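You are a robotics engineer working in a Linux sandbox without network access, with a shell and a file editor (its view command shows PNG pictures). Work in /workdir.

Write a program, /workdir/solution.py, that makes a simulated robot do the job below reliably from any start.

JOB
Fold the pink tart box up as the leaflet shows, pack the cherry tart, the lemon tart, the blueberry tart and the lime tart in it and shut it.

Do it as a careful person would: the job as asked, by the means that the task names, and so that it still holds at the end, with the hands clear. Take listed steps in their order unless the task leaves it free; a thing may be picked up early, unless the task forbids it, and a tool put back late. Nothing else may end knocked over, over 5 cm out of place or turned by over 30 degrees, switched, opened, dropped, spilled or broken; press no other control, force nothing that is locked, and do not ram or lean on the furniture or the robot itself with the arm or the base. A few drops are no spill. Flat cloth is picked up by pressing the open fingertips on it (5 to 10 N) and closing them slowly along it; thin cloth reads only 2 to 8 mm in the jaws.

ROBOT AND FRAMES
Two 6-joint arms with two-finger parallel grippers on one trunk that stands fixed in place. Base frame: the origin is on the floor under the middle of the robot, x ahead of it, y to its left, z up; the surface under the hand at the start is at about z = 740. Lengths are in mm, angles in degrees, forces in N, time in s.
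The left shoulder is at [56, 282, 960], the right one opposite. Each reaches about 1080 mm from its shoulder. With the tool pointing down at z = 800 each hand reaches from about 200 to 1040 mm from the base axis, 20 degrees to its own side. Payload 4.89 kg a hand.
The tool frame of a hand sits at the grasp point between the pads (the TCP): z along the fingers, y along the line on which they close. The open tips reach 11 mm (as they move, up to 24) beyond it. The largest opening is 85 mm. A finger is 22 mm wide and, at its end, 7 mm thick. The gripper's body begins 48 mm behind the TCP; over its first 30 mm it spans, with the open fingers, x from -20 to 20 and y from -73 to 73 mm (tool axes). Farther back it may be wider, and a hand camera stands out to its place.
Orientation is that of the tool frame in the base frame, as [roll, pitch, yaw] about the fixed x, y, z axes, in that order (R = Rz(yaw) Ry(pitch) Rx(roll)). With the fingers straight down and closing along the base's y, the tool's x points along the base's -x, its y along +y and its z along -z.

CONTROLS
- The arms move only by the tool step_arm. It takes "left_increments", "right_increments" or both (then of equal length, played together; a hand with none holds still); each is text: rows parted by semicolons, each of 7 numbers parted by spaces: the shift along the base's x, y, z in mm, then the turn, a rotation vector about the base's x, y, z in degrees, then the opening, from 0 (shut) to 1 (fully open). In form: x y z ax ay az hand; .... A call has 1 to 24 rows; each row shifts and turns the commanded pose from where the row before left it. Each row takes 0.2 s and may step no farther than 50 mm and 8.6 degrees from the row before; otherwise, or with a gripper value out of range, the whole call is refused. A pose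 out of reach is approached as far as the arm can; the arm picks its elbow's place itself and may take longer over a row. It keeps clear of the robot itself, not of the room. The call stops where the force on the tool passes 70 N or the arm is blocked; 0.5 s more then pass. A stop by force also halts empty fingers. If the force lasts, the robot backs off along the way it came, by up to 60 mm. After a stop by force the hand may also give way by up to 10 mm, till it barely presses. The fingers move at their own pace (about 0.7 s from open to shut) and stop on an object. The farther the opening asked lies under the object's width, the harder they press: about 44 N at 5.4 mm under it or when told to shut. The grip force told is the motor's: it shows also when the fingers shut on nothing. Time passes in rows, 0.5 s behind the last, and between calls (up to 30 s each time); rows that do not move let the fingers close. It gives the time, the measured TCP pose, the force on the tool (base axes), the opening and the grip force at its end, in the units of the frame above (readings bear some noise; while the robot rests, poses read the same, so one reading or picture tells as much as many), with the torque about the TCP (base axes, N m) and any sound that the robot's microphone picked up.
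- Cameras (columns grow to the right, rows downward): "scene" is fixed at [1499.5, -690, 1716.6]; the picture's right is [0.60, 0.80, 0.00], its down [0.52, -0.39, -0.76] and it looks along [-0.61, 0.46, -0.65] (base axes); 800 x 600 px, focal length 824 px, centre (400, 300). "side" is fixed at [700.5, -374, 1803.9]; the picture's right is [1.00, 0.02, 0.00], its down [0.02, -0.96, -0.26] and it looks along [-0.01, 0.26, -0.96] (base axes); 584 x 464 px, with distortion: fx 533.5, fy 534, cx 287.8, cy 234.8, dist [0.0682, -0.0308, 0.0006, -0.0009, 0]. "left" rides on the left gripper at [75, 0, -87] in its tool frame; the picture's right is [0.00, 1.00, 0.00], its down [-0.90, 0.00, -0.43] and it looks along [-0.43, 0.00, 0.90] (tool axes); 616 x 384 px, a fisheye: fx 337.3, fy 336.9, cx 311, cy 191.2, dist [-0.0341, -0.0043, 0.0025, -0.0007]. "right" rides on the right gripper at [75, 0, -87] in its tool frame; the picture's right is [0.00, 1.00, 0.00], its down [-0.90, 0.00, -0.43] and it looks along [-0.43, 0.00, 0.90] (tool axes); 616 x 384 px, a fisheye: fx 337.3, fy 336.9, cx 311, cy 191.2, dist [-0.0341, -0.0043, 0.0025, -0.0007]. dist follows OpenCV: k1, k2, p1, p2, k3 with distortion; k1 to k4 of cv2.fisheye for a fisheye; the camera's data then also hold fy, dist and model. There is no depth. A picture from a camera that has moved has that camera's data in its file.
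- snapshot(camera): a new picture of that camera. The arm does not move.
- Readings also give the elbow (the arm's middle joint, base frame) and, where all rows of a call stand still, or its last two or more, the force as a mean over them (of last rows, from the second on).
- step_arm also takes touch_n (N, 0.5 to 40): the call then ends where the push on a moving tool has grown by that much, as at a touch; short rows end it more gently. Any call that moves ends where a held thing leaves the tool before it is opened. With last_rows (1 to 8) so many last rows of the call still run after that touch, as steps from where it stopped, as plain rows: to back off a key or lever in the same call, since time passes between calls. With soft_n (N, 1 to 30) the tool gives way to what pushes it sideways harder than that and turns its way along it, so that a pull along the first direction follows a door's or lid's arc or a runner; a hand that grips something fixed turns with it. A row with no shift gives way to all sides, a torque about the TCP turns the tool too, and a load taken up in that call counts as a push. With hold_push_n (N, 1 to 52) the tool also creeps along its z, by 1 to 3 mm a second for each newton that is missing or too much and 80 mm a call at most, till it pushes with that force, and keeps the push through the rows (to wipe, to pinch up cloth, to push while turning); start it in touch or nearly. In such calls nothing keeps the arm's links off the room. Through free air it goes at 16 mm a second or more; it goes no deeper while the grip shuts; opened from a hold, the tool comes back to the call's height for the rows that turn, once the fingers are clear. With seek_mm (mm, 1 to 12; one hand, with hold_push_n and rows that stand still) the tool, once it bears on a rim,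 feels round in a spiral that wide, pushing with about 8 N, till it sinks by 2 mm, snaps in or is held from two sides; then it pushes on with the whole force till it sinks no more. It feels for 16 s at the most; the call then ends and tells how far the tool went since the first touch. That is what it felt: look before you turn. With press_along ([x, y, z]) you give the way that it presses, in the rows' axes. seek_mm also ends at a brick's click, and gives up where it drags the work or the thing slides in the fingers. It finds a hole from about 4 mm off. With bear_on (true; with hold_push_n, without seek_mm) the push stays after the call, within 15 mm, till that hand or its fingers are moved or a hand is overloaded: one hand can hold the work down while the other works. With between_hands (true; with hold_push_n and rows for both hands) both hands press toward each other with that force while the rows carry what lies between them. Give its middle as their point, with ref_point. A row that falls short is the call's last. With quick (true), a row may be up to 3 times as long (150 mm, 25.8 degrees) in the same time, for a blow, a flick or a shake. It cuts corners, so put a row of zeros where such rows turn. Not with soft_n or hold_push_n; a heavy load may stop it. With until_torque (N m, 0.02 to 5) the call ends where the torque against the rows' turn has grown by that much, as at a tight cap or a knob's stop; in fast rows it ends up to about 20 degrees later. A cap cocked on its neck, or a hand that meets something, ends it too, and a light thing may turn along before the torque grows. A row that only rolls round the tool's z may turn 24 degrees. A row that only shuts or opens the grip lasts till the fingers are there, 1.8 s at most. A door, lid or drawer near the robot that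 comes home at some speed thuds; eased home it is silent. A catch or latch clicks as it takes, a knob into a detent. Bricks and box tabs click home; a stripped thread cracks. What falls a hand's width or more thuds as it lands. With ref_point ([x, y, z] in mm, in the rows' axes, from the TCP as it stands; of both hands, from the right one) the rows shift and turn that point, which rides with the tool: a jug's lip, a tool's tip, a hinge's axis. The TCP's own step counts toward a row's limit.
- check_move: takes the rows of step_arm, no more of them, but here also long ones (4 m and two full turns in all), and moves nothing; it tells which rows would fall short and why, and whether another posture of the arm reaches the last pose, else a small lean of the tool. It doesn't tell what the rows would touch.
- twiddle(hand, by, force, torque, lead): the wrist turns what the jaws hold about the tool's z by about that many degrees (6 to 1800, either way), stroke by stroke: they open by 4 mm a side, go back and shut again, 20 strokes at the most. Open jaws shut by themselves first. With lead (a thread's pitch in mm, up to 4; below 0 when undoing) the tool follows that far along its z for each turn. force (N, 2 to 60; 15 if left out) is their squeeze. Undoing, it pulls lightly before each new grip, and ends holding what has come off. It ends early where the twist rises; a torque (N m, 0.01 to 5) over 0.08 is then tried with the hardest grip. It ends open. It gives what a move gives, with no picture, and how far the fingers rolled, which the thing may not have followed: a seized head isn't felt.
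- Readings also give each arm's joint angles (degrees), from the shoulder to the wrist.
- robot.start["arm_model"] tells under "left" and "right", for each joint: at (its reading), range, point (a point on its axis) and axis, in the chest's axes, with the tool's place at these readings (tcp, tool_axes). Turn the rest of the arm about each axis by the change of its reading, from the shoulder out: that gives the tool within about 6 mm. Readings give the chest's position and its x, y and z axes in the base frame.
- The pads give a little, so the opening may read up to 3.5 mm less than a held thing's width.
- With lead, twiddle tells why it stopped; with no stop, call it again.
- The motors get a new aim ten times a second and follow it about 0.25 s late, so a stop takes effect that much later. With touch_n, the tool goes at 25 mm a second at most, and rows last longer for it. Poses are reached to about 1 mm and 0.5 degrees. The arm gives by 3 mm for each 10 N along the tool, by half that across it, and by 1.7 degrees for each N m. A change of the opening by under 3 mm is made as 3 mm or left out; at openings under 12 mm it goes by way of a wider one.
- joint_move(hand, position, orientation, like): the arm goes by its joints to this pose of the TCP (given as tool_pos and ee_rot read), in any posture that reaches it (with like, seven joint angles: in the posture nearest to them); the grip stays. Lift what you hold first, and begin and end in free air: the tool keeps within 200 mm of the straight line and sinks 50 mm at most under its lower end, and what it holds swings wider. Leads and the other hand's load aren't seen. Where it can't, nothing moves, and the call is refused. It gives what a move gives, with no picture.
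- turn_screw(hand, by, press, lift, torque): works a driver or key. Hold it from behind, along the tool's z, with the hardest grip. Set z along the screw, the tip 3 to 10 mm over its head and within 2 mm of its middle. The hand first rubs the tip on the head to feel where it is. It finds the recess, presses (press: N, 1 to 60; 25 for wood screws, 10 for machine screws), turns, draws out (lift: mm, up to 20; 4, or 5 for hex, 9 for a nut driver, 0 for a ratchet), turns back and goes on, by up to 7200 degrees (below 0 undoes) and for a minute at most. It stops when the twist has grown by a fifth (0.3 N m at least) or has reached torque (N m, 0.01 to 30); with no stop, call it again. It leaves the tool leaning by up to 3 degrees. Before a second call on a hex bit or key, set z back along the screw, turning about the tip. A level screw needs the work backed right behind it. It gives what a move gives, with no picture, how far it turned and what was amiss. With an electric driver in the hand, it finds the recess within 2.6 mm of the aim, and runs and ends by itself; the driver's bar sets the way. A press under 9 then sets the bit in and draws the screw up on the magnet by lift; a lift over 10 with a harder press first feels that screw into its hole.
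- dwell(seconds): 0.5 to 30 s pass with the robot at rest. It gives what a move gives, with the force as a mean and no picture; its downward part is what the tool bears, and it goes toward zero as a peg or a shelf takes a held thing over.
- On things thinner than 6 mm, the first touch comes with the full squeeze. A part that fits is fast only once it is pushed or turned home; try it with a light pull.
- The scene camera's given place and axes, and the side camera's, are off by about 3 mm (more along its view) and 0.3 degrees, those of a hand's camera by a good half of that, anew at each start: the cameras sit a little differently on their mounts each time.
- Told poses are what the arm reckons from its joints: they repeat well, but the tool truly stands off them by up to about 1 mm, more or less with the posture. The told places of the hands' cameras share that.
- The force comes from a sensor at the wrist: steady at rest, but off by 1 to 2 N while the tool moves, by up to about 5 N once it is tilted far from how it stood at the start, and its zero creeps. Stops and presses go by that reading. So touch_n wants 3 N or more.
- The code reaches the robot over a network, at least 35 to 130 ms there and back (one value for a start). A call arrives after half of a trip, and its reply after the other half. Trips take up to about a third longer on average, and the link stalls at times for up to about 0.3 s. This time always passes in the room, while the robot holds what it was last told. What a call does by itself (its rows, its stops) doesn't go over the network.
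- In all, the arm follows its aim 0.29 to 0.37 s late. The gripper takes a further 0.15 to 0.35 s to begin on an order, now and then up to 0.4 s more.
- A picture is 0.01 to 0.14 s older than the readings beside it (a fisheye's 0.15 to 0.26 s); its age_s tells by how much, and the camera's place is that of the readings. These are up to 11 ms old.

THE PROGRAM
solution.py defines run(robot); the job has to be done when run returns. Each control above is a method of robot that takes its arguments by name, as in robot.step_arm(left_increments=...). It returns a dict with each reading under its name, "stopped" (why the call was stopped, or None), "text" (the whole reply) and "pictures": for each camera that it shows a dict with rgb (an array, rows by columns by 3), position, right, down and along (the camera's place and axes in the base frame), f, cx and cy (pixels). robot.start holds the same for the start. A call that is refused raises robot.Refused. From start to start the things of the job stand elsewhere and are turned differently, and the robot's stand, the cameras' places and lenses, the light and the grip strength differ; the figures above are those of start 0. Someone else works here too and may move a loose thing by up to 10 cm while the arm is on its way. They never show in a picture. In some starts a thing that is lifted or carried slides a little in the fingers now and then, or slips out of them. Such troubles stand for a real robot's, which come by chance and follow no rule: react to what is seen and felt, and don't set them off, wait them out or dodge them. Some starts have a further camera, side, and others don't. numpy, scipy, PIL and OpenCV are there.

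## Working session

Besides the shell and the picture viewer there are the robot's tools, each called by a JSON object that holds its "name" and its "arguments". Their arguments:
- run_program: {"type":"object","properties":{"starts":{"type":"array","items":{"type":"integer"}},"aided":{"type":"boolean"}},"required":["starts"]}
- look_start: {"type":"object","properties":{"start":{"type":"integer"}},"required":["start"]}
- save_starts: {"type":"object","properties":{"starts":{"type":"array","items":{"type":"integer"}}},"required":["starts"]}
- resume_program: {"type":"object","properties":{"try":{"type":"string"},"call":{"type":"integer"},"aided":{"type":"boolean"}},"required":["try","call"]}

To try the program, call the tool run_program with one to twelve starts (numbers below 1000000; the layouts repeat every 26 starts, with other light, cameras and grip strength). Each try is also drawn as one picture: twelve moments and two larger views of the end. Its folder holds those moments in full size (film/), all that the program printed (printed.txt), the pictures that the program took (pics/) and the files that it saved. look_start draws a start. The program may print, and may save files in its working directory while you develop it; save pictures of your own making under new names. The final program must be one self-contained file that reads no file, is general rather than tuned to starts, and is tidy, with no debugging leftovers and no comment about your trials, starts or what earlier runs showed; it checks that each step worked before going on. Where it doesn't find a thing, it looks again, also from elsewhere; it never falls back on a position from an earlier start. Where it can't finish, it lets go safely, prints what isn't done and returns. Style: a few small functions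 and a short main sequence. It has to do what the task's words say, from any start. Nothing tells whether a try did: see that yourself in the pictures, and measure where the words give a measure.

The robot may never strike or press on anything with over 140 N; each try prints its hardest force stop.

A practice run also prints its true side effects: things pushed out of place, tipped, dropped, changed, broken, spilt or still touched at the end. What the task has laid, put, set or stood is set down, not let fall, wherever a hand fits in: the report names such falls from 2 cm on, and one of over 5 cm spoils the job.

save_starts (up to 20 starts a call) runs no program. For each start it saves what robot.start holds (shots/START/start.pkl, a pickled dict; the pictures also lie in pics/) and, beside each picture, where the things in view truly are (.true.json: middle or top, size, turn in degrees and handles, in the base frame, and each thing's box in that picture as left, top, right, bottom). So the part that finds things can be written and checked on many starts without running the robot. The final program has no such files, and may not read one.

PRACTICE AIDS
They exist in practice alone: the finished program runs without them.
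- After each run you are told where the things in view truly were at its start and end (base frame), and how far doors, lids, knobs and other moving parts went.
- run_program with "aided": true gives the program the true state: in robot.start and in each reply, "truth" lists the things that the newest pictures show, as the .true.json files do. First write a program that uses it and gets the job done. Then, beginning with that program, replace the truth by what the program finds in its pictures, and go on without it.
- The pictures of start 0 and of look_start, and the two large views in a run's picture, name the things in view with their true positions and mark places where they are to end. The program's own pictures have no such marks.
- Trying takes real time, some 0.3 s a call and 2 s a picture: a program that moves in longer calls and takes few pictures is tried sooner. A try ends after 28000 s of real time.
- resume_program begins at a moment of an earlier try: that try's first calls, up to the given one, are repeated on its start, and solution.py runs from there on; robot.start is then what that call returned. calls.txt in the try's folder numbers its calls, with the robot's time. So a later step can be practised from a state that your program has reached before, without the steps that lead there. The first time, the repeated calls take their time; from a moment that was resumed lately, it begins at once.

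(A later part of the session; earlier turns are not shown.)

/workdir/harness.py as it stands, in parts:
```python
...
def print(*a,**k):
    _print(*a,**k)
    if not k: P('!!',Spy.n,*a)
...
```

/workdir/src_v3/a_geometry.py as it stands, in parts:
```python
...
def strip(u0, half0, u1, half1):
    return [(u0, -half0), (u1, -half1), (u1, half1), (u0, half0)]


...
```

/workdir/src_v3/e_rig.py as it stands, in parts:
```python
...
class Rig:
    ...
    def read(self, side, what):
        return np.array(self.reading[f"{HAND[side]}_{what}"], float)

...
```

```bash
cd /workdir && cat src/h_fold.py
```

```text
# ---------------------------------------------------------------- folding

FINGER = 11  # half a finger's width


def bear_on(rig, side, pose, force=45):
    rig.approach(side, pose)
    rig.holder, rig.holding_force, rig.presses = side, force, 0
    rig.press()


def spread(side, u, v=40):
    """Wide open fingertips just over the card."""
    return beside(side, u, v * side, -1, 10, opening=85)


def ready_box(rig):
    """Find the box. If it or the leaflet has been moved, bring it to where both hands get at it."""
    seen = fit_leaflet(rig, locate_box(rig))
    if seen is not None and apart(seen, rig.leaflet) > 40:
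        locate_leaflet(rig)
        rig.work_pose = plan_work_pose(rig.table, rig.leaflet)
    if rig.stops:
        stage_tarts(rig)
    elif apart(rig.box, rig.work_pose) > 25:
        rig.stops = [rig.work_pose]
        attempt(rig, haul)
        rig.stops = []


def hold(rig, side, pose):
    """Hold the box down with one hand, while the other stands by."""
    ready_box(rig)
    pose = plan_hold(rig, side, pose)
    standby = above(-side, placed(rig.frame, beside(-side, pose[0], -140 * side, 0)), LOW + 40)
    for hand in (RIGHT, LEFT):
        if hand == side:
            bear_on(rig, hand, pose)
        else:
            rig.travel(hand, standby)
    check_unmoved(rig, -side)
    rig.move(-side, [standby - aim(0, 0, 40)])


def feel_edge(rig, side, at, length):
    """Set shut fingers on the table by a panel's free edge, and correct the box's place if that edge is felt.
    at(r, z) is the aim with the fingers' side r from the crease. Gives the height at which they catch the edge."""
    out, seen = (at(1, 0) - at(0, 0))[:3], rig.box
    rig.approach(side, at(length + 10, 7), 0)
    idle = rig.force(side)
    overhang = -to_local(rig.table, placed(rig.frame, at(length - FINGER, 0))[:3])[:2].min()
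    floor = rig.tip(side)[2] + 0.2 if rig.work(side, [at(length + 10, -8)], 1.5, touch_n=3) else -2 * (overhang > 8)
    rig.take_measured_aim(side)
    if floor > 2.3:
        raise Failed("the fingers came down on the card")
    for _ in range(3):
        rig.work(side, [at(length + gap, floor + 0.3) for gap in (10, 3)] + [at(length - 4, floor)] * 3, 4)
        gap = (to_local(rig.frame, rig.tip(side)) - at(length - 0.5, 0)[:3]) @ out
        rig.box = to_world(rig.frame, gap * out + vec(0, 0, rig.box[2]))
        P('edge', round(gap, 1), 'floor', round(floor, 1), 'over', round(overhang))
        if (rig.force(side) - idle) @ out > 3:
            return floor
    rig.box = seen
    return floor


def pry(rig, side, at, length, floor, bite, angle):
    """Slide along the table against a panel's edge, and draw that up by friction."""
    radius, angles = length - bite, [*np.linspace(0, angle, 2 + angle // 5), angle, angle]
    rig.work(side, [at(r, floor - 1) for r in (length + 5, length + 4, length, radius, radius)]
             + [at(radius * cos(a), floor + radius * sin(a)) for a in angles], 8)


def crease(rig, side, name, angle, yaw):
    """Bend a flat panel to an angle. It springs back to about half of that."""
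    _, hinge, out, corners = PANELS[name]
    length = ((corners - vec(*hinge)) @ out).max()
    at = lambda r, z: aim(*hinge + vec(*out) * (r + FINGER), z, yaw)
    floor = feel_edge(rig, side, at, length)
    z = max(floor, -0.5) + CARD / 2
    for bite in (7.5, 9, 10.5):
        pry(rig, side, at, length, floor, bite, 42)
        held = rig.force(side)
        rig.work(side, [at(length + gap, z + up) for gap, up in ((9, 26), (9, 7), (9, 0), (5, 0), (2, 0))], 8)
        idle = rig.force(side)
        if (held - idle)[:2] @ out > 5:
            break
        P('!! pry slipped', name, bite)
    rig.work(side, [at((length - 1) * cos(a) + 1.5 * sin(a), z + (length - 1) * (sin(a) - sin(14)))
                    for a in np.linspace(14, 90, 12)])
    if (rig.force(side) - idle)[:2] @ out < 1:
        raise Failed(f"the fingers slid off the {name}")
    r = 0.77 * length
    over = [at(r * cos(a) + 1.5 * sin(a), z + r * sin(a) - 1.5 * cos(a)) for a in np.arange(angle, 90, -11)]
    rig.work(side, over[::-1] + over[:1] * 2)
    rig.work(side, [pose + aim(0, 0, 1.5) for pose in over[::2]] + [at(30, r), at(38, 60), at(38, LOW)], 12)


def fold_side(rig, side):
    name = f"{HAND[side if rig.frame[2] == rig.box[2] else -side]} side"
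    if name not in rig.folds:
        hold(rig, -side, spread(-side, 0))
        crease(rig, side, f"{HAND[side]} side", 152, -90 * side)
        confirm(rig, {name: 74})


def haul(rig):
    """Take the blank by its raised side and slide it to where it is folded."""
    wall = LEFT if "left side" in rig.folds else RIGHT
    locate_box(rig)
    stage_tarts(rig)
    while rig.stops:
        paths = placed(slide(rig.box, rig.stops[0]), [[aim(0, wall * SIDE_V, 22, yaw)] for yaw in (0, 180)])
        path = best(paths, [arm_room(RIGHT, paths, rig.leaflet).min(1)], 100, 0, "to slide the blank")
        rig.travel(RIGHT, path[0] + aim(*to_world(rig.box * vec(0, 0, 1), [0, 6 * wall, 0]), opening=45))
        rig.set_jaws(RIGHT, 0)
        rig.wait()
        if rig.read(RIGHT, "gripper_width") < 1:
            raise Failed("the side wall is not in the jaws")
        rig.move(RIGHT, path, 12)
        rig.set_jaws(RIGHT, 45)
        rig.box = rig.stops[0]
        locate_box(rig)
        if apart(rig.box, rig.stops[0]) > 15:
            raise Failed("the blank has slid astray")
        rig.stops.pop(0)


def bend_ear(rig, side, end, first, last, wall):
    """Sweep the front (end -1) or back ear of a side wall inward, from one angle to another."""
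    up, inward, lengthwise = vec(0, side * cos(wall), sin(wall)), vec(0, -side * sin(wall), cos(wall)), vec(end, 0, 0)

    def at(angle, height=26):
        along, behind = cos(angle) * lengthwise + sin(angle) * inward, sin(angle) * lengthwise - cos(angle) * inward
        finger = CARD / 2 + FINGER * abs(cos(angle)) + 7 * abs(sin(angle))
        return beside(side, *vec(end * EAR_U, side * SIDE_V, CARD / 2) + height * up + 38 * along + finger * behind, 5)

    rig.approach(side, at(first) + aim(0, 12 * side, 0))
    rig.work(side, [at(a) for a in np.linspace(first, last, 18)])
    rig.work(side, [at(a) for a in np.linspace(last, 60, 6)] + [at(60, LOW)])


def stand_up(rig, side):
    """Lever a side wall upright by pressing on its back ear. Its front ear then springs against the front wall."""
    at = lambda v, z: aim(95, v * side, z, -158, (8, 7 - 7 * side))
    rig.approach(LEFT, at(62, 68))
    rig.work(LEFT, [at(61, 59), at(53, 54)] + [at(45, 47.5)] * 4, 3)
    rig.work(LEFT, [at(52, 66)], 4)
    rig.rise(LEFT)


def fold_ears(rig, side):
    hold(rig, -side, spread(-side, 0))
    for end in (1, -1):
        bend_ear(rig, side, end, -35, 158, 85)
    rig.approach(side, beside(side, 0, 125 * side, 40))  # the ears have drawn the wall outward
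    rig.work(side, [beside(side, 0, v * side, 40) for v in (92, 92, 92, 92, 110)], 8)
    confirm(rig, {f"{HAND[side]} {end} ear": 76 for end in ("front", "back")}, -side)


def raise_front(rig):
    """Pry the inner wall's edge up, get under it and push the front wall upright."""
    length = 55.5
    at = lambda r, z: aim(FRONT_U - WALL - r - FINGER, 0, z)
    rig.approach(RIGHT, aim(-150, -50, 30))
    floor = feel_edge(rig, RIGHT, at, length)
    for bite, angle in ((5, 10), (3.5, 78)):
        pry(rig, RIGHT, at, length, floor, bite, angle)
        rig.work(RIGHT, [at(length * cos(a) + 6, floor + length * sin(a)) for a in np.linspace(angle, 0, 4)[:-1]]
                 + [at(length + 7, floor + z) for z in (3, 0.3)], 8)
    idle = rig.force(RIGHT)
    way = lambda angle: vec(-cos(angle), 0, sin(angle))
    under = lambda point, lean: beside(RIGHT, *point + 5.5 * way(-lean), 0, -lean)
    hinge = vec(FRONT_U, 0, CARD / 2)
    card = lambda wall, bend, r: hinge + WALL * way(wall) + r * way(wall + bend) + 2 * way(wall + bend - 90)
    rig.work(RIGHT, [at(length + 10, 8), under(vec(-200, 0, 20), 0), under(vec(-178, 0, 10), 30)], 12)
    rig.work(RIGHT, [under(card(0, bend, 55) - 27 * way(60), 30) for bend in (40, 50, 60)], 6)
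    rig.work(RIGHT, [under(card(wall, 60, 28), 30 - wall / 3) for wall in np.linspace(10, 91, 9)], 8)
    rig.work(RIGHT, [beside(RIGHT, -72, 0, 61, 0, -8)] * 3, 4)
    if (rig.force(RIGHT) - idle)[2] < 2.5:
        raise Failed("the front wall is not under the fingers")


def roll_front(rig):
    """Roll the inner wall over the ears and down to the floor."""
    roll = [(-69, 57, 0), (-66, 52, 0), (-64, 47, 0), (-63, 42, 0), (-62, 36, 3), (-62, 31, 6), (-63, 27, 9),
            (-63, 22, 12), (-61, 15, 15), (-59, 8, 18)]
    for part in (roll[:4], roll[4:]):
        rig.work(RIGHT, [beside(RIGHT, u, 0, z, lean / 2, lean) for u, z, lean in part for _ in range(2)], 4)
        if rig.force(RIGHT)[2] > 28:
            raise Failed("an ear props the inner wall up")


def push_foot(rig):
    """Push the inner wall's foot toward the slots till it goes no farther. Gives the fingers' place."""
    at, foot = lambda u: beside(RIGHT, u, 0, 9, 9, 18), -58
    for limit in (33, 35, 38, 41):
        rig.work(RIGHT, [at(foot + 1)] * 3, 4)
        for u in foot - np.arange(10, 40, 3):
            rig.work(RIGHT, [at(u)] * 2, 4)
            if rig.force(RIGHT)[0] > limit:
                break
        last, foot = foot, to_local(rig.box, rig.tip(RIGHT))[0]
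        if last - 3 < foot < -62 or foot < -95:
            break
    return foot


def lock_front(rig):
    """Bring the inner wall's tabs to their slots and press them home, till both have clicked."""
    rig.clicks = 0
    for _ in range(3):
        foot = push_foot(rig)
        rig.work(RIGHT, [beside(RIGHT, foot + 16, 0, 18, 6, 12), beside(RIGHT, foot + 13, 0, 75, 10),
                         beside(RIGHT, foot - 12.5, 0, 70)], 15)
        rig.work(RIGHT, [beside(RIGHT, foot - 12.5, 0, 40)] * 3, 3)
        rig.rise(RIGHT)
        if rig.clicks >= 2:
            return
        rig.approach(RIGHT, beside(RIGHT, -52, 0, 20, 9, 12))
    raise Failed("the tabs did not click")


def fold_front(rig):
    backing = beside(LEFT, 66, -3, 12, 19, 13)
    hold(rig, LEFT, backing)
    raise_front(rig)
    for side in (LEFT, RIGHT):
        stand_up(rig, side)
    bear_on(rig, LEFT, backing, 50)
    roll_front(rig)
    lock_front(rig)
    rig.folds.update({f"{hand} {part}": 90 for hand in HAND.values() for part in ("side", "front ear")})
    rig.folds.update({"front": 90, "inner wall": 180})


def fold_wing(rig, side):
    """Crease a wing, and the back ear once more, hard enough that both stay square."""
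    hold(rig, -side, spread(-side, 202))
    crease(rig, side, f"{HAND[side]} wing", 188, -90 * side)
    bend_ear(rig, side, 1, 50, 176, 89)
    rig.folds[f"{HAND[side]} back ear"] = 90
    confirm(rig, {f"{HAND[side]} wing": 92})


def fold_flap(rig):
    """Crease the flap only lightly: its spring holds the lid shut."""
    hold(rig, LEFT, spread(LEFT, 190, 25))
    crease(rig, RIGHT, "flap", 97, 180)
    rig.approach(RIGHT, beside(RIGHT, 250, -140, LOW))
    confirm(rig, {"flap": 50})


def on_lid(back, lid, along, off, v=0):
    """The point that lies along the lid from its crease and off its inner face, for these two angles."""
    slope = back + lid
    return vec(BACK_U + WALL * cos(back) + along * cos(slope) - off * sin(slope), v,
               CARD / 2 + WALL * sin(back) + along * sin(slope) + off * cos(slope))


def raise_back(rig):
    """Crease the back wall by lifting the lid by a wing."""
    at = lambda angle, off=16, opening=0: aim(*on_lid(angle, 0, 85, off, -76), 0, (25 - angle, 0), opening)
    hold(rig, LEFT, beside(LEFT, -20, 25, 12, 10))
    rig.approach(RIGHT, at(0, opening=30))
    rig.work(RIGHT, [at(0)] * 6 + [at(a) for a in range(5, 91, 5)])
    rig.work(RIGHT, [at(a) for a in range(90, 49, -8)] + [at(50, opening=30)] * 5 + [at(50, 80, 30)])
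    confirm(rig, {"back": 28})


def lies_at(rig, u, v):
    """Whether a tart is seen at about this place in the box."""
    view, near = locate_box(rig)[0], vec(1.1 * u, 1.1 * v, CARD) + grid(*[range(-12, 13, 2)] * 2, [0])
    P('packed', likeness(view, to_world(rig.box, near)).max())
    return likeness(view, to_world(rig.box, near)).max() > FAINT - 0.15


def pack(rig, name, u, v):
    if not lies_at(rig, u, v):
        ready_box(rig)
        grip = hover_over(rig, RIGHT, name)
        place = to_world(rig.box, [u, v, CARD])
        goals = tart_aims(place, rig.box[2] + bearing(vec(u, v)) + vec(0, 180), grip[1]) - aim(0, 0, 0, opening=10)
        carry(rig, RIGHT, name, grip, goals[abs(wrap(goals[:, 5] - swing(RIGHT, goals))).argmin()])
        if not lies_at(rig, u, v):
            raise Failed(f"the {name} tart is not in its place")
    del rig.tarts[name]
    rig.packed.append(to_world(rig.box, [u, v, 0]))


def shut(rig):
    """Sweep the lid over with the right hand, while the left backs the box and then tucks the flap in."""
    behind = lambda angle, gap=0: aim(*on_lid(angle, 0, LID, 0) + vec(FINGER + 1.5 + gap, 0, -26))
    before = lambda u, z, lean: aim(u - FINGER * cos(lean), 0, z, 0, (-lean, max(lean - 20, 0)))
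    standby = aim(-110, 110, LOW)

    def on_top(angle, along, up=0):
        k = np.clip((angle - 35) / 30, 0, 1)
        return aim(*on_lid(90, angle, along, -CARD / 2) + vec(8 - 5 * k, 0, up - 2 * k), 90 * k, (0, -10 * k))

    if "lid" not in rig.folds:
        ready_box(rig)
    rig.approach(RIGHT, behind(12, 35), 190)
    rig.work(RIGHT, [behind(12, 10)])
    rig.approach(LEFT, standby)
    if "lid" not in rig.folds:
        check_unmoved(rig, LEFT)
    rig.folds.update(back=90, lid=90, flap=90)
    rig.work(LEFT, [before(-100, 80, 30), before(-100, 35, 30), before(-95, 35, 30), before(-91, 35, 30)], 20)
    rig.work(RIGHT, [behind(a) for a in range(14, 90, 5)])
    rig.work(RIGHT, [on_top(a, np.interp(a, (30, 45, 65), (136, 100, 45))) for a in range(4, 70, 5)])
    rig.work(LEFT, [before(-125, 40, 30), before(-125, 60, 8)])
    rig.work(LEFT, [before(-73, 60, 8)] * 3, 4)
    rig.work(RIGHT, [on_top(76, 45)] * 3, 2)
    rig.work(LEFT, [before(-73, 57, 25)] * 2, 2)
    rig.work(RIGHT, [on_top(88, 45)] * 3, 2)
    rig.work(LEFT, [before(-110, 64, 25), standby], 20)
    rig.work(RIGHT, [on_top(88, 45, 25), on_top(88, 140, 20)])
    rig.work(RIGHT, [on_top(90, 140, -10)], 3, touch_n=5)
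    check_shut(rig)
```

```bash
cd /workdir && cat src/c_arms.py src/d_plan.py
```

```text
# ---------------------------------------------------------------- the arms' reach

DOWN = Rotation.from_euler("y", 180, degrees=True)
FINGERTIP = vec(0, 0, 24)  # from the TCP
WRIST = vec(0, 0, -266)  # from the fingertip
TRUNK_EDGE = vec(185, 0, 88)  # of the room that the robot keeps clear round its trunk
NEAR, FAR, FARTHEST = 885, 1020, 1084  # how far from its shoulder a hand gets at a tart: upright, tilted, almost flat
BEYOND = 22  # how much farther its fingertips still get on the crust
OVER_TART, LOW, HIGH = 26, 100, 340  # heights that clear a tart, the box's walls and the leaflet


def aim(u, v, z, yaw=0, lean=(0, 0), opening=0):
    """A hand's pose: the place of the shut fingertips, the way its top leans in degrees, and its
    yaw, which is 0 with the camera toward -u."""
    return vec(u, v, z, *lean, yaw, opening)


def beside(side, u, v, z, out=0, forward=0, opening=0):
    """An aim with the camera turned to the hand's own side, so that both hands fit side by side."""
    return aim(u, v, z, -90 * side, (forward, side * out), opening)


def parked(side):
    return aim(410, 520 * side, HIGH + 20, opening=85)


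def placed(frame, aims):
    """Aims of a thing's frame in the world's."""
    aims, spin = np.asarray(aims), frame * vec(0, 0, 1)
    tips = to_world(frame, aims[..., :3])
    return np.concatenate([tips, to_world(spin, aims[..., 3:6]) + spin, aims[..., 6:] + 0 * tips[..., :1]], -1)


def orientation(aims):
    lean = Rotation.from_rotvec(np.cross([0, 0, 1], aims[..., 3:6]), degrees=True)
    return lean * Rotation.from_rotvec(aims[..., 3:6] * vec(0, 0, 1), degrees=True) * DOWN


def shoulder(side):
    return vec(60, 420 * side, 220)


def distance(side, points):
    return norm((points - shoulder(side))[..., :2])


def bearing(vectors):
    return np.degrees(np.arctan2(vectors[..., 1], vectors[..., 0]))


def swing(side, aims):
    """The bearing of the plane in which the arm bends."""
    span = (aims[:, :3] + orientation(aims).apply(WRIST) - shoulder(side))[:, :2]
    return bearing(span) + side * np.degrees(np.arcsin(134 / norm(span).clip(135)))


def unwound(side, aims):
    """The aims, with whole turns added to their yaws so that these lie in the wrist's range."""
    aims = np.array(aims)
    aims[:, 5] -= 360 * np.round((aims[:, 5] - swing(side, aims)) / 360)
    return aims


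def arm_shape(side, aims):
    """For each aim: balls that cover the arm (centres, radii), and what it has to spare
    before it is stretched out, folded up, at the end of its wrist's turn or at the trunk."""
    turn, tips, jaw, plane, up = orientation(aims), aims[:, :3], aims[:, 6] / 2, swing(side, aims), vec(0, 0, 1)
    wrist = tips + turn.apply(WRIST)
    ahead = np.c_[cos(plane), sin(plane), 0 * plane]
    out = side * np.cross(up, ahead)
    link = side * np.cross(turn.apply(up), out)
    link /= norm(link)[:, None]
    cuff = wrist - 100 * link + 127 * out
    stretch = norm(cuff - shoulder(side))
    bend = np.arccos(((stretch ** 2 + 425 ** 2 - 392 ** 2) / (850 * stretch)).clip(-1, 1))
    rise = np.arcsin((cuff - shoulder(side))[:, 2] / stretch) + bend
    elbow = shoulder(side) + 425 * (np.cos(rise)[:, None] * ahead + np.sin(rise)[:, None] * up)
    tool = lambda x, y, z: tips + turn.apply(np.stack(np.broadcast_arrays(x, y, z), -1))
    limbs = [(shoulder(side) - 138 * out, elbow - 138 * out, 68), (elbow, cuff, 40),
             (cuff + 20 * out, wrist - 100 * link, 40), (wrist - 120 * link, wrist, 42),
             (tool(0, 0, -286), tool(0, 0, -120), 43),
             (tool(0, -40 - jaw / 4, -94), tool(0, 40 + jaw / 4, -94), 23), (tool(0, 0, -120), tool(75, 0, -120), 28),
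             (tool(0, -jaw, -12), tool(0, jaw, -12), 14), (elbow - 138 * out, elbow, 55)]
    centres = np.concatenate([np.linspace(a, b, 5, axis=1) for a, b, _ in limbs], 1)
    trunk = (centres[:, 10:25] - TRUNK_EDGE)[..., ::2].max(2).min(1) - 42
    spare = [2 * (816 - stretch), stretch - 170, 5 * (175 - abs(wrap(aims[:, 5] - plane))), trunk]
    return centres, np.repeat([radius for *_, radius in limbs], 5), spare


def board_gap(leaflet, points):
    """The distance to the leaflet's board and the space under it."""
    local = to_local(leaflet, points)
    local[..., 2] = np.maximum(local[..., 2], (local[..., 1] / BOARD_UP[1]).clip(0, BOARD_LENGTH) * BOARD_UP[2])
    up = (local @ BOARD_UP).clip(0, BOARD_LENGTH)[..., None] * BOARD_UP
    return norm(local - up - local.clip(-BOARD_HALF, BOARD_HALF) * vec(1, 0, 0))


def arm_room(side, aims, leaflet, obstacles=()):
    """For each aim, the mm to spare before the arm runs out of reach or meets the leaflet or an obstacle."""
    centres, radii, spare = arm_shape(side, aims.reshape(-1, 7))
    gaps = board_gap(leaflet, centres)
    if len(obstacles):
        gaps = np.minimum(gaps, KDTree(obstacles).query(centres, distance_upper_bound=120)[0] - 2)
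    return np.min([*spare, (gaps - radii).min(1)], 0).reshape(aims.shape[:-1])


def arms_apart(left_aims, right_aims):
    (left, radii, _), (right, _, _) = arm_shape(LEFT, left_aims), arm_shape(RIGHT, right_aims)
    radii[[0, 3, 4]] += 14, 20, 40  # the robot keeps farther from its shoulders and elbows
    return (norm(left[:, :, None] - right[:, None]) - radii - radii[:, None]).min((1, 2))


def room_to_rise(side, aims):
    """How far an arm stays from the other, parked one as it comes down to the aims or leaves them."""
    return np.min([arms_apart(*(aims + aim(0, 0, z), parked(-side)[None])[::side]) for z in (130, 240, HIGH)], 0)


def above(side, pose, height):
    """The aim raised to a height, and drawn in as far as the arm's reach asks."""
    if height <= pose[2]:
        return pose
    inward = aim(*(shoulder(side) - pose[:3])[:2], 0)
    poses = pose + aim(0, 0, height - pose[2]) + np.outer(np.arange(0, 0.4, 0.004), inward)
    return poses[np.argmax(arm_shape(side, poses)[2][0] > 10)]


# ---------------------------------------------------------------- planning

MIDDLE = vec(75, 0, 0)  # of the flat blank
CRAMPED_AIMS = np.array([
    (beside(LEFT, 0, 151, 0), beside(RIGHT, 0, -151, 0)),
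    (beside(LEFT, 110, 115, 26, 5), beside(RIGHT, 0, -40, 0, 10)),
    (beside(LEFT, -110, 115, 26, 5), beside(RIGHT, 0, -40, 0, 10)),
    (beside(LEFT, 202, 142, 0), beside(RIGHT, -125, -110, 26, 5)),
    (beside(LEFT, 202, 54, 0), beside(RIGHT, 202, -142, 0)),
    (beside(LEFT, 68, 0, 0, 19, 13), aim(-150, -50, LOW)),
    (beside(LEFT, 68, 0, 0, 19, 13), aim(-214, 0, 30)),
    (beside(LEFT, 68, 0, 0, 19, 13), beside(RIGHT, -183, 0, 8, 0, -30)),
    (beside(LEFT, 68, 0, 0, 19, 13), beside(RIGHT, -75, 0, 71)),
    (beside(LEFT, 60, -125, 40, 25, 15), beside(RIGHT, -68, 0, 61, 0, -8)),
    (beside(LEFT, 60, -125, LOW, 25, 15), aim(-214, 0, 0)),
    (beside(LEFT, 190, 20, 0, 10), aim(363, -10, 0, 180)),
    (aim(-100, 0, 35, 0, (-30, 10)), aim(343, 0, 20)),
    (aim(-100, 0, 60, 0, (-8, 0)), beside(RIGHT, 48, 0, 68, 10))])


def outside(pose, points, low, high):
    """How far the points lie outside a rectangle in a thing's frame."""
    local = to_local(pose, points)[..., :2]
    return norm(local - local.clip(low, high))


def best(choices, margins, enough, cost, what):
    """The choice with the widest margins; among those that have enough, the cheapest."""
    margin = np.min(margins, 0)
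    index = np.where(margin < 0, -np.inf, np.minimum(margin, enough) - cost).argmax()
    if margin[index] < 0:
        raise Failed(f"no room {what}")
    return choices[index]


def plan_work_pose(table, leaflet):
    """Where both arms get at all of the blank."""
    offsets = grid(range(150, 440, 15), range(90, 280, 15), range(-20, 31, 4))
    poses = to_world(table, offsets) + table * vec(0, 0, 1)
    borne = to_local(table, to_world(poses[:, None], [(-130, -90, 0), (-130, 90, 0), (280, -70, 0)]))
    poses = poses[borne[..., :2].min((1, 2)) > 0]
    margins = []
    for left, right in CRAMPED_AIMS:
        left, right = placed(poses, left), placed(poses, right)
        margins += [arm_room(LEFT, left, leaflet), arm_room(RIGHT, right, leaflet), arms_apart(left, right)]
    return best(poses, margins, 40, -np.minimum(margins, 80).mean(0), "to fold the box")


def slide(start, goal, count=12):
    """The blank's poses as it slides from start to goal, turning about its middle."""
    goal = vec(*goal[:2], start[2] + wrap(goal[2] - start[2]))
    middles = np.linspace(*(to_world(p, MIDDLE) + p * vec(0, 0, 1) for p in (start, goal)), count)
    return to_world(middles, -MIDDLE) + middles * vec(0, 0, 1)


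def plan_hauls(table, box, work):
    """The blank's stops on its way to the work pose. A half turn is made at the table's edge."""
    if abs(wrap(box[2] - work[2])) < 80:
        return [work]
    pivot = to_world(table, [to_local(table, work)[0] + MIDDLE[0], 90, table[2]])
    stops = [pivot + vec(0, 0, turn) for turn in (170, 85)]
    return [to_world(stop, vec(0, 0, stop[2]) - MIDDLE) for stop in stops] + [work]


def plan_hold(rig, side, pose):
    """A holding hand's pose, leant as far as it takes to clear the leaflet and the other arm."""
    leans = grid(*[[0]] * 3, range(-30, 16, 5), range(-25, 26, 5), [0], [0])
    aims = placed(rig.frame, pose + leans)
    margins = [arm_room(side, aims + aim(0, 0, z), rig.leaflet) for z in (-10, 30)]
    for v in (58, 151):
        other = placed(rig.frame, [beside(-side, pose[0], -side * v, 20)])
        margins.append(arms_apart(*(aims, other)[::side]) + 10)
    return best(pose + leans, margins, 20, abs(leans).sum(1) / 4, "to hold the box")


def off_the_way(sweep, spots):
    """The room that tarts at these spots leave to the blank on its way, and to the hands at its end."""
    return np.minimum(outside(sweep[:, None], spots, (-180, -125), (330, 125)).min(0) - 44,
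                      outside(sweep[-1], spots, (-225, -165), (375, 165)) - 29)


def tart_aims(spots, yaws, tilts):
    """Open jaws round tarts. The hand tilts toward its camera, so both pads stay level."""
    x, y, z = np.transpose(spots)
    z = z + 2 + 9 * sin(abs(tilts))
    return np.stack(np.broadcast_arrays(x, y, z, -tilts * cos(yaws), -tilts * sin(yaws), yaws, 72), -1)


def plan_grip(side, tart, leaflet, obstacles):
    """The yaw (against the arm's bearing) and the least tilt with which a hand gets at a tart."""
    grips = grid(range(-180, 181, 5), (0, 15, 25, 35, -45, -52))
    aims = gripping(side, tart, grips.T)
    margins = [arm_room(side, aims, leaflet, obstacles) - 6, room_to_rise(side, aims) - 6]
    return best(grips, margins, 25, abs(grips) @ (0.01, 0.4), "to grip the tart")


def gripping(side, spots, grip):
    """A hand's aims at tarts. They fall short of those that lie a little too far."""
    way, short = bearing(spots - shoulder(side)), np.clip(distance(side, spots) - FARTHEST, 0, BEYOND)
    return tart_aims(spots - np.transpose([short * cos(way), short * sin(way), 0 * way]), grip[0] + way, grip[1])


def plan_spot(rig, name, grip, sweep):
    """Where the right hand sets a tart down: out of the way, or failing that, where it can take it anew.
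    A hand that lies almost flat only draws the tart in a little."""
    flat = grip[1] < 0
    spots = to_world(rig.table, grid(range(50, 950, 10), range(50, 560, 10), [0]))
    spots = spots[distance(RIGHT, spots) < (FAR if flat else NEAR - 20)]
    aims, in_the_way = gripping(RIGHT, spots, grip), off_the_way(sweep, spots) < 12
    spots[in_the_way, 2] = CARD
    margins = [norm(spots - tart) - 70 for tart in rig.other_tarts(name)] + [
        outside(rig.leaflet, spots, *LEAFLET_BASE) - 50, room_to_rise(RIGHT, aims) - 12,
        arm_room(RIGHT, aims, rig.leaflet, rig.obstacles(name)) - 6,
        arm_room(RIGHT, gripping(RIGHT, spots, (0, 35 * flat)), rig.leaflet) - 6]
    by_the_box = to_world(sweep[-1], [-100, 200, 0])
    cost = norm(spots - rig.tarts[name]) if flat else norm(spots - by_the_box) + 2500 * in_the_way
    return best(spots, margins, 15, cost / 25, "to put the tart aside")


def on_board(up, opening=0, lift=0):
    """Jaws astride the leaflet's board, in the leaflet's frame."""
    return aim(*BOARD_UP * up + vec(0, 0, lift), 0, (0, 30), opening)


def plan_handover(rig, name):
    """Where the right arm can take a tart over from the left, and where the leaflet is out of the left's way."""
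    tart, obstacles = rig.tarts[name], rig.obstacles(name)
    if distance(LEFT, tart) > FARTHEST + BEYOND:
        raise Failed(f"the {name} tart is out of reach")
    spots = tart + grid(range(-200, 1, 10), range(-200, 41, 10), [0])
    margins = [arm_room(RIGHT, gripping(RIGHT, spots, (-170, -52)), rig.leaflet, obstacles) - 10,
               outside(rig.leaflet, spots, *LEAFLET_BASE) - 35, norm(spots[:, None] - obstacles).min(1) - 45]
    spot = best(spots, margins, 20, abs(spots - tart) @ (0.02, 0.1, 0), "to hand the tart over")
    stands = poses_around(to_world(rig.leaflet, [0, -180, rig.leaflet[2]]), 160, 180, 25, 20)
    centres, radii, _ = arm_shape(LEFT, gripping(LEFT, np.array([tart, spot]), (165, -52)))
    margins = [(board_gap(stands[:, None, None], centres) - radii).min((1, 2)) - 8,
               outside(stands[:, None], np.vstack([rig.obstacles(), spot + TART_RINGS[4]]), *LEAFLET_BASE).min(1) - 5,
               arm_shape(LEFT, placed(stands, on_board(BOARD_LENGTH + 40)))[2][0],
               to_local(rig.table, stands)[:, 1] - 30]
    return spot, best(stands, margins, 25, norm(stands - rig.leaflet) / 50, "to move the leaflet")


def plan_route(rig, side, name, start, goal):
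    """Aims that carry a tart by way of one corner: over the table, round the leaflet, and as low as may be."""
    (start, goal), obstacles = unwound(side, [start, goal]), rig.obstacles(name)
    corners = (start + goal) / 2 + grid(*[range(-300, 301, 50)] * 2, *[[0]] * 5)
    corners = corners[(outside(rig.table, corners[:, :3], (30, 30), (900, 600)) == 0)
                      & (arms_apart(*(corners, parked(-side)[None])[::side]) > 30)]
    routes = np.concatenate([np.linspace(a, b, 15, axis=1) for a, b in ((start, corners), (corners, goal))], 1)
    near = norm(routes[..., None, :2] - obstacles[:, :2]) < 45 + 0.5 * obstacles[:, 2].clip(0, 50)
    routes[..., 2] += (near * obstacles[:, 2]).max(2, initial=8) + 9
    margins = [arm_room(side, routes, rig.leaflet, obstacles)[:, 2:-2].min(1),
               board_gap(rig.leaflet, routes[..., :3]).min(1) - TART_RADIUS]
    cost = (norm(np.diff(routes[..., :3], axis=1)) * routes[:, 1:, 2]).sum(1) / 2000
    return best(routes, margins, 15, cost, "to carry the tart")
```

```bash
cd /workdir && wc -l runs/092_start286/calls.txt && ls runs/092_start286/pics | grep png | tr '\n' ' ' && tail -n 175 runs/092_start286/calls.txt | cut -c1-170 | head -130
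```

```text
585 runs/092_start286/calls.txt
000_left.png 000_right.png 000_scene.png 000_side.png 005_scene.png 006_left.png 007_right.png 012_right.png 016_right.png 020_right.png 023_right.png 040_right.png 045_right.png 048_right.png 065_right.png 069_right.png 076_right.png 095_right.png 099_right.png 110_right.png 115_right.png 119_right.png 124_right.png 129_right.png 144_right.png 148_scene.png 149_right.png 159_scene.png 160_right.png 165_left.png 169_left.png 187_scene.png 188_right.png 198_scene.png 199_right.png 203_right.png 206_right.png 221_right.png 226_right.png 229_right.png 243_right.png 247_right.png 252_left.png 269_right.png 272_right.png 277_left.png 296_right.png 299_right.png 305_right.png 324_right.png 328_right.png 334_right.png 383_right.png 390_right.png 409_right.png 412_right.png 418_left.png 438_right.png 441_right.png 448_right.png 465_right.png 468_right.png 474_right.png 485_right.png 488_right.png 491_right.png 494_right.png 497_right.png 511_right.png 514_right.png 517_right.png 521_right.png 524_right.png 540_right.png 543_right.png 546_right.png 550_right.png 553_right.png 567_right.png 570_right.png 573_right.png 576_right.png 580_right.png 583_right.png 613_right.png 616_right.png 621_left.png 639_right.png 411 938.8 s step_arm
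412 940.3 s step_arm
413 943.2 s step_arm
414 944.2 s dwell
415 944.3 s snapshot
416 946.7 s step_arm
417 947.8 s dwell
418 947.8 s snapshot
419 951.2 s step_arm
420 956.6 s step_arm
421 957.9 s step_arm
422 960.4 s step_arm
423 961.5 s dwell
424 961.5 s snapshot
425 964.3 s step_arm
426 968.8 s step_arm
427 974.9 s step_arm
428 979.6 s step_arm
429 982.9 s step_arm
430 988.4 s step_arm
431 989.3 s step_arm
432 993.6 s step_arm
433 994.7 s dwell
434 994.7 s snapshot
435 997.0 s step_arm
436 998.0 s dwell
437 998.1 s snapshot
438 1000.4 s step_arm
439 1001.4 s dwell
440 1001.5 s snapshot
441 1007.3 s step_arm
442 1008.3 s dwell
443 1008.4 s snapshot
444 1010.7 s step_arm
445 1011.8 s dwell
446 1011.8 s snapshot
447 1013.1 s step_arm
448 1014.8 s step_arm
449 1016.5 s step_arm
450 1018.0 s step_arm
451 1019.7 s step_arm
452 1021.0 s step_arm
453 1022.3 s step_arm
454 1027.8 s step_arm
455 1031.3 s step_arm
456 1033.0 s step_arm
457 1034.5 s step_arm
458 1037.8 s step_arm
459 1038.8 s dwell
460 1038.8 s snapshot
461 1041.2 s step_arm
462 1042.3 s dwell
463 1042.3 s snapshot
464 1044.8 s step_arm
465 1045.8 s dwell
466 1045.9 s snapshot
467 1051.1 s step_arm
468 1052.2 s dwell
469 1052.2 s snapshot
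470 1054.5 s step_arm
471 1055.5 s dwell
472 1055.6 s snapshot
473 1056.8 s step_arm
474 1058.5 s step_arm
475 1060.2 s step_arm
476 1061.9 s step_arm
477 1063.6 s step_arm
478 1064.9 s step_arm
479 1066.2 s step_arm
480 1071.7 s step_arm
481 1077.1 s step_arm
482 1078.4 s step_arm
483 1080.1 s step_arm
484 1081.6 s step_arm
485 1087.1 s step_arm
486 1088.2 s step_arm
487 1089.2 s dwell
488 1089.3 s snapshot
489 1091.7 s step_arm
490 1092.8 s dwell
491 1092.8 s snapshot
492 1095.2 s step_arm
493 1096.2 s dwell
494 1096.3 s snapshot
495 1101.1 s step_arm
496 1102.1 s dwell
497 1102.2 s snapshot
498 1104.3 s step_arm
499 1105.4 s dwell
500 1105.4 s snapshot
501 1106.6 s step_arm
502 1108.4 s step_arm
503 1110.1 s step_arm
504 1111.3 s step_arm
505 1113.0 s step_arm
506 1114.3 s step_arm
507 1115.6 s step_arm
508 1121.1 s step_arm
509 1124.4 s step_arm
510 1126.1 s step_arm
511 1127.6 s step_arm
512 1130.9 s step_arm
513 1132.0 s dwell
514 1132.0 s snapshot
515 1134.5 s step_arm
516 1135.5 s dwell
517 1135.6 s snapshot
518 1138.1 s step_arm
519 1139.1 s dwell
520 1139.2 s snapshot
521 1143.4 s step_arm
522 1144.4 s dwell
523 1144.5 s snapshot
524 1146.1 s step_arm
525 1148.2 s step_arm
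526 1149.2 s dwell
527 1149.2 s snapshot
528 1151.4 s step_arm
529 1152.5 s dwell
530 1152.5 s snapshot
531 1153.7 s step_arm
532 1155.5 s step_arm
533 1157.1 s step_arm
534 1158.4 s step_arm
535 1159.9 s step_arm
536 1161.2 s step_arm
537 1162.5 s step_arm
538 1168.0 s step_arm
539 1169.8 s step_arm
540 1171.0 s step_arm
```

```bash
cd /workdir && tail -n 56 runs/092_start286/calls.txt | tr '\n' ';'; cat lp.py; ls runs/092_start286/film; cat sq.py; cat exp_grip.py; cat harness.py
```

```text
530 1152.5 s snapshot;531 1153.7 s step_arm;532 1155.5 s step_arm;533 1157.1 s step_arm;534 1158.4 s step_arm;535 1159.9 s step_arm;536 1161.2 s step_arm;537 1162.5 s step_arm;538 1168.0 s step_arm;539 1169.8 s step_arm;540 1171.0 s step_arm;541 1172.3 s step_arm;542 1173.6 s step_arm;543 1174.9 s step_arm;544 1176.2 s step_arm;545 1177.5 s step_arm;546 1178.8 s step_arm;547 1180.1 s step_arm;548 1181.4 s step_arm;549 1182.6 s step_arm;550 1183.9 s step_arm;551 1185.2 s step_arm;552 1186.5 s step_arm;553 1187.8 s step_arm;554 1189.5 s step_arm;555 1190.6 s step_arm;556 1196.1 s step_arm;557 1197.0 s step_arm;558 1198.0 s dwell;559 1198.1 s snapshot;560 1200.5 s step_arm;561 1201.6 s dwell;562 1201.6 s snapshot;563 1207.2 s step_arm;564 1208.1 s step_arm;565 1213.4 s step_arm;566 1214.4 s dwell;567 1214.5 s snapshot;568 1218.1 s step_arm;569 1222.0 s step_arm;570 1227.5 s step_arm;571 1228.4 s step_arm;572 1230.1 s step_arm;573 1234.0 s step_arm;574 1235.6 s step_arm;575 1237.1 s step_arm;576 1239.2 s step_arm;577 1241.5 s step_arm;578 1243.0 s step_arm;579 1245.8 s step_arm;580 1246.9 s step_arm;581 1252.2 s step_arm;582 1254.9 s step_arm;583 1255.9 s dwell;584 1256.0 s snapshot;585 1260.7 s step_arm;import pickle,sys,glob,json,numpy as np,cv2
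TR={}; P=lambda *a,**k:0
exec(''.join(open(f).read() for f in sorted(glob.glob('/workdir/src/*.py'))))
L=pickle.load(open('/workdir/layouts.pkl','rb'))
def load(f):
    p=json.load(open(f[:-4]+'.json')); p['rgb']=cv2.imread(f)[...,::-1].copy(); return p
def grey(a): return np.dstack([np.uint8(np.clip((a+1)*127,0,255))]*3)
def sheet(ims,cols,name='v.png',scale=1):
    ims=[cv2.resize(i,(int(616*scale),int(384*scale)),interpolation=cv2.INTER_AREA) for i in ims]
    while len(ims)%cols: ims.append(0*ims[0])
    cv2.imwrite(name,np.vstack([np.hstack(ims[i:i+cols]) for i in range(0,len(ims),cols)]))
00_0s.png
01_39s.png
02_93s.png
03_150s.png
04_217s.png
05_332s.png
06_423s.png
07_650s.png
08_760s.png
09_895s.png
10_1101s.png
11_1261s.png
import sys,re
for d in sys.argv[1:]:
    out=[];seq=[]
    for l in open(d+'/log.txt'):
        w=l.split()
        if l.startswith('squeeze'): seq.append('%s>%s/%s'%tuple(w[1:4]))
        elif 'left the tool' in l and ' carry ' in l: seq.append('STOP@z'+re.search(r'\[(.*?)\]',l).group(1).split()[2]+'r'+re.search(r'row (\d+)',l).group(1))
        elif l.startswith('carried'):
            seq.append('|%s/%s'%(w[-2],w[-1]))
            if w[1]==w[2]: out.append(' '.join(seq[2:])); seq=[]
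        elif 'no tart' in l: out.append(' '.join(seq[2:])+' LOST'); seq=[]
    print(d); print('\n'.join('   '+o for o in out))

def pack(rig,name,u,v):
    global TART_GRIP
    grip=hover_over(rig,RIGHT,name); a=rig.tarts[name].copy(); b=a+vec(0,-180,0)
    for pat in (49.5,50.2):
        TART_GRIP=pat; P('PAT',pat)
        for k in range(20):
            rig.tarts[name]=ttart(name)+vec(*np.random.uniform(-2.5,2.5,2),0)
            rig.travel(RIGHT,gripping(RIGHT,rig.tarts[name],grip)+aim(0,0,30),0)
            g=b if norm(rig.tarts[name]-a)<90 else a
            try: carry(rig,RIGHT,name,grip,gripping(RIGHT,g,grip))
            except Failed as e: P('LOST',e); let_go(rig,RIGHT)
            if norm(ttart(name)-g)>6: P('OFF',ttart(name)-g)
STEPS[15]=(pack,'cherry',0,0)

# ======== dev harness
import pickle as _pk, sys as _sys, traceback as _tb
WORLD=np.zeros(3); _LOG=open('log.txt','w'); TR={}; FRESH=set(); PICS=[]; _seen=set(); VERB=[1]; HF=[]
def _s(x):
    if isinstance(x,dict): return ' '.join(k[:3]+':'+_s(v) for k,v in x.items())
    if isinstance(x,(tuple,list)) or isinstance(x,np.ndarray) and x.ndim: return '('+' '.join(map(_s,x))+')'
    return '%.4g'%round(float(x),2) if isinstance(x,(float,np.floating,np.ndarray)) else str(x)
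def P(*a,**k): print(*map(_s,a),**k,file=_LOG,flush=True)
_f=lambda v,k=0:' '.join('%.*f'%(k,x) for x in v)
_ab=lambda n:''.join(x[0] for x in n.split())
def tbox(): b=TR['box']; return vec(*b['centre'][:2],b['yaw']+90)
def ttart(n): return vec(*TR[n+' tart']['centre'][:2],0)
class Spy:
    n=0; rig=None
    def __init__(s,robot): s.r=robot; s.start=robot.start; s.Refused=robot.Refused; s.upd(s.start)
    def upd(s,r):
        FRESH.clear()
        for t in r.get('truth',[]):
            n=t['name'].replace('pink tart box','').strip() or 'box'; TR[n]=t; FRESH.add(n)
    def __getattr__(s,name):
        def call(**k):
            r=getattr(s.r,name)(**k); Spy.n+=1; s.upd(r)
            st=[f for f in _tb.extract_stack()[:-1] if f.name not in('move','work','<listcomp>','<lambda>')]
            if name=='snapshot': PICS.append((Spy.n,k['camera'],st[-2].name,r['pictures'][k['camera']],dict(TR)))
            if name=='step_arm':
                rig=_sys._getframe(1).f_locals['self']; rig.reading=r; side=_sys._getframe(1).f_locals['side']; Spy.rig=rig
                if rig.holder==-side: HF.append(round(norm(rig.force(-side))))
                ex=[l[:160] for l in r['text'].split('\n') if not l.startswith(('t:','left_','right_','chest','left joints','right joints','stops so','hardest')) and ('as was asked' not in l) and 'touch_n' not in k]
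                if r.get('heard'): ex.append(r['heard'])
                if ex and st[-1].name!='set_jaws' or VERB[0] and st[-1].name not in('rise','travel','set_jaws','carry'):
                    fr=rig.box if rig.box is not None and _sys._getframe(2).f_code.co_name=='work' else WORLD
                    o=[Spy.n,st[-1].name,f"{HAND[side][0]}[{_f(to_local(fr,rig.tip(side)),1)}] w{rig.read(side,'gripper_width'):.0f}/{rig.read(side,'finger_force'):.1f} F[{_f(to_local(fr*vec(0,0,1),rig.read(side,'contact_force')))}]"]
                    if rig.holder==-side: o+=['H[%s|%s]'%(_f(rig.force(-side)),_f(to_local(fr,rig.tip(-side)),1))]
                    if 'box' in TR and fr is not WORLD:
                        o+=['|',_f([*to_local(fr,tbox())[:2],wrap(tbox()[2]-fr[2])]),'t%d'%TR['box']['tilt'] if TR['box']['tilt']>2 else '']
                        for n,t in sorted(TR.items()):
                            if 'now' in t and n in FRESH and abs(t['now']-_last.get(n,0))>2.5: o.append(f"{_ab(n)}={t['now']:.0f}"); _last[n]=t['now']
                    P(*o,*ex)
            return r
        return call
_last={}; STATE={}; RESUME=None; UNTIL=None; QUIET=()
_attempt=attempt; _print=print
def print(*a,**k):
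    _print(*a,**k)
    if not k: P('!!',Spy.n,*a)
def attempt(rig,step,*a):
    global RESUME
    if _sys._getframe(1).f_code.co_name!='run': return _attempt(rig,step,*a)
    if RESUME: Spy.n,k0,st=_pk.loads(RESUME); rig.__dict__.update(st); RESUME=None; attempt.k0=k0
    k=attempt.k=getattr(attempt,'k',-1)+1
    if k<getattr(attempt,'k0',0): return True
    STATE[k]=_pk.dumps((Spy.n,k,{x:y for x,y in rig.__dict__.items() if x not in('robot','reading')}),2); n0=Spy.n
    if UNTIL is not None and k>=UNTIL: return True
    VERB[0]=step.__name__ in QUIET.split() if isinstance(QUIET,str) else step.__name__ not in QUIET
    ok=_attempt(rig,step,*a)
    if Spy.n>n0: P('==',k,step.__name__,*a[:1],'from',n0,'t=%d'%rig.reading['t'],'H%d-%d'%(min(HF),max(HF)) if HF else '',*[f"{_ab(n)}={t['now']:.0f}" for n,t in sorted(TR.items()) if 'now' in t and abs(t['now']-_rest.get(n,0))>1.5])
    HF.clear(); _rest.update({n:t['now'] for n,t in TR.items() if 'now' in t})
    return ok
_rest={}
def run(robot,_main=run):
    try: (globals().get('dev') or _main)(Spy(robot))
    except Exception: P(_tb.format_exc()[-900:])
    finally: _pk.dump(PICS,open('pics.pkl','wb')); _pk.dump(STATE,open('state.pkl','wb')); P('calls',Spy.n)
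```

```bash
cd /workdir && for d in runs/07[7-9]_* runs/08* runs/09*; do [ -f $d/log.txt ] && python3 sq.py $d | grep -B100 -A0 "STOP\|LOST" | grep "STOP\|LOST\|runs"; done; echo; for d in runs/07[7-9]_* runs/08* runs/09*; do [ -f $d/log.txt ] && grep -c "^carried" $d/log.txt; done | paste -sd+ | bc
```

```text
runs/077_start42
   |48.2/0 LOST
runs/077_start50
    LOST
runs/077_start58
   |48.1/0 LOST
runs/080_start52
   |49.1/0.1 LOST
runs/082_start104
   |49.3/0.1 LOST
runs/087_start106
    LOST
    LOST
    LOST
    LOST
runs/087_start129
   |49.1/0.1 LOST
bash: bc: command not found
```

```bash
cd /workdir && cat > cs.py <<'E'
import sys,glob,numpy as np
for d in sorted(glob.glob('runs/083*')+glob.glob('runs/085*')+glob.glob('runs/092*')+[x for a in sys.argv[1:] for x in glob.glob('runs/%s*'%a)]):
    pr=open(d+'/printed.txt').read() if glob.glob(d+'/printed.txt') else ''
    if 'no tart' not in pr: continue
    L=[l.split() for l in open(d+'/calls.txt')]
    t=np.array([float(l[1]) for l in L]); dt=np.diff(t,prepend=0); short=[(l[3]=='step_arm' and 1.1<x<1.85) for l,x in zip(L,dt)]
    print(d,pr.strip().replace('\n',' | '))
    i=0
    while i<len(L):
        j=i
        while j<len(L) and short[j]: j+=1
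        if j-i>=14: print('  ',L[i][0],' '.join('%s%.1f'%(L[k][3][:2] if L[k][3]!='step_arm' else '',dt[k]) for k in range(i-9,j+2)))
        i=j+1
E
python3 cs.py
```

```text
runs/083_start112 stage_tarts: there is no tart in the jaws
   90 sn0.2 2.0 1.8 1.8 1.8 1.6 1.4 1.4 2.1 1.4 1.4 1.4 1.4 1.4 1.4 1.4 1.4 1.4 1.4 1.4 1.4 1.4 1.4 2.0 1.4
runs/083_start124 pack: there is no tart in the jaws
   514 sn0.1 1.4 1.7 1.8 1.4 1.7 1.2 1.2 3.3 1.2 1.2 1.3 1.2 1.2 1.2 1.3 1.2 1.2 1.2 1.2 1.3 1.2 1.2 1.7 1.2 3.0 dw1.1
runs/083_start131 stage_tarts: there is no tart in the jaws
runs/085_start260 stage_tarts: there is no tart in the jaws
   28 sn0.1 1.6 1.8 1.7 1.5 1.8 1.3 1.3 2.0 1.3 1.3 1.3 1.3 1.3 1.4 1.3 1.3 1.3 1.3 1.3 1.4 1.3 1.3 1.7 1.3 1.6 1.9 dw1.1
runs/085_start266 stage_tarts: there is no tart in the jaws
runs/085_start267 stage_tarts: there is no tart in the jaws
   26 2.2 dw1.0 sn0.1 1.9 1.8 1.7 1.7 2.2 dw2.5 1.4 1.3 1.3 1.3 1.4 1.3 1.3 1.3 1.3 1.4 1.3 1.7 1.5 1.7 1.9 dw1.1
runs/085_start279 stage_tarts: there is no tart in the jaws
   70 sn0.2 1.6 1.7 1.7 1.3 1.4 1.3 1.3 2.2 1.3 1.3 1.3 1.2 1.3 1.4 1.3 1.2 1.3 1.3 1.2 1.3 1.3 1.3 1.6 1.3 1.5 1.9 dw1.0
runs/092_start286 pack: there is no tart in the jaws
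   539 sn0.0 1.2 1.8 1.6 1.3 1.5 1.3 1.3 5.5 1.8 1.2 1.3 1.3 1.3 1.3 1.3 1.3 1.3 1.3 1.2 1.3 1.3 1.3 1.3 1.7 1.1 5.5
runs/092_start291 pack: there is no tart in the jaws
   532 sn0.1 1.2 1.9 1.7 1.8 1.5 1.4 1.3 4.9 1.4 1.3 1.4 1.4 1.3 1.4 1.4 1.4 1.3 1.4 1.4 1.3 1.4 1.4 1.7 1.4 5.0 dw1.1
```

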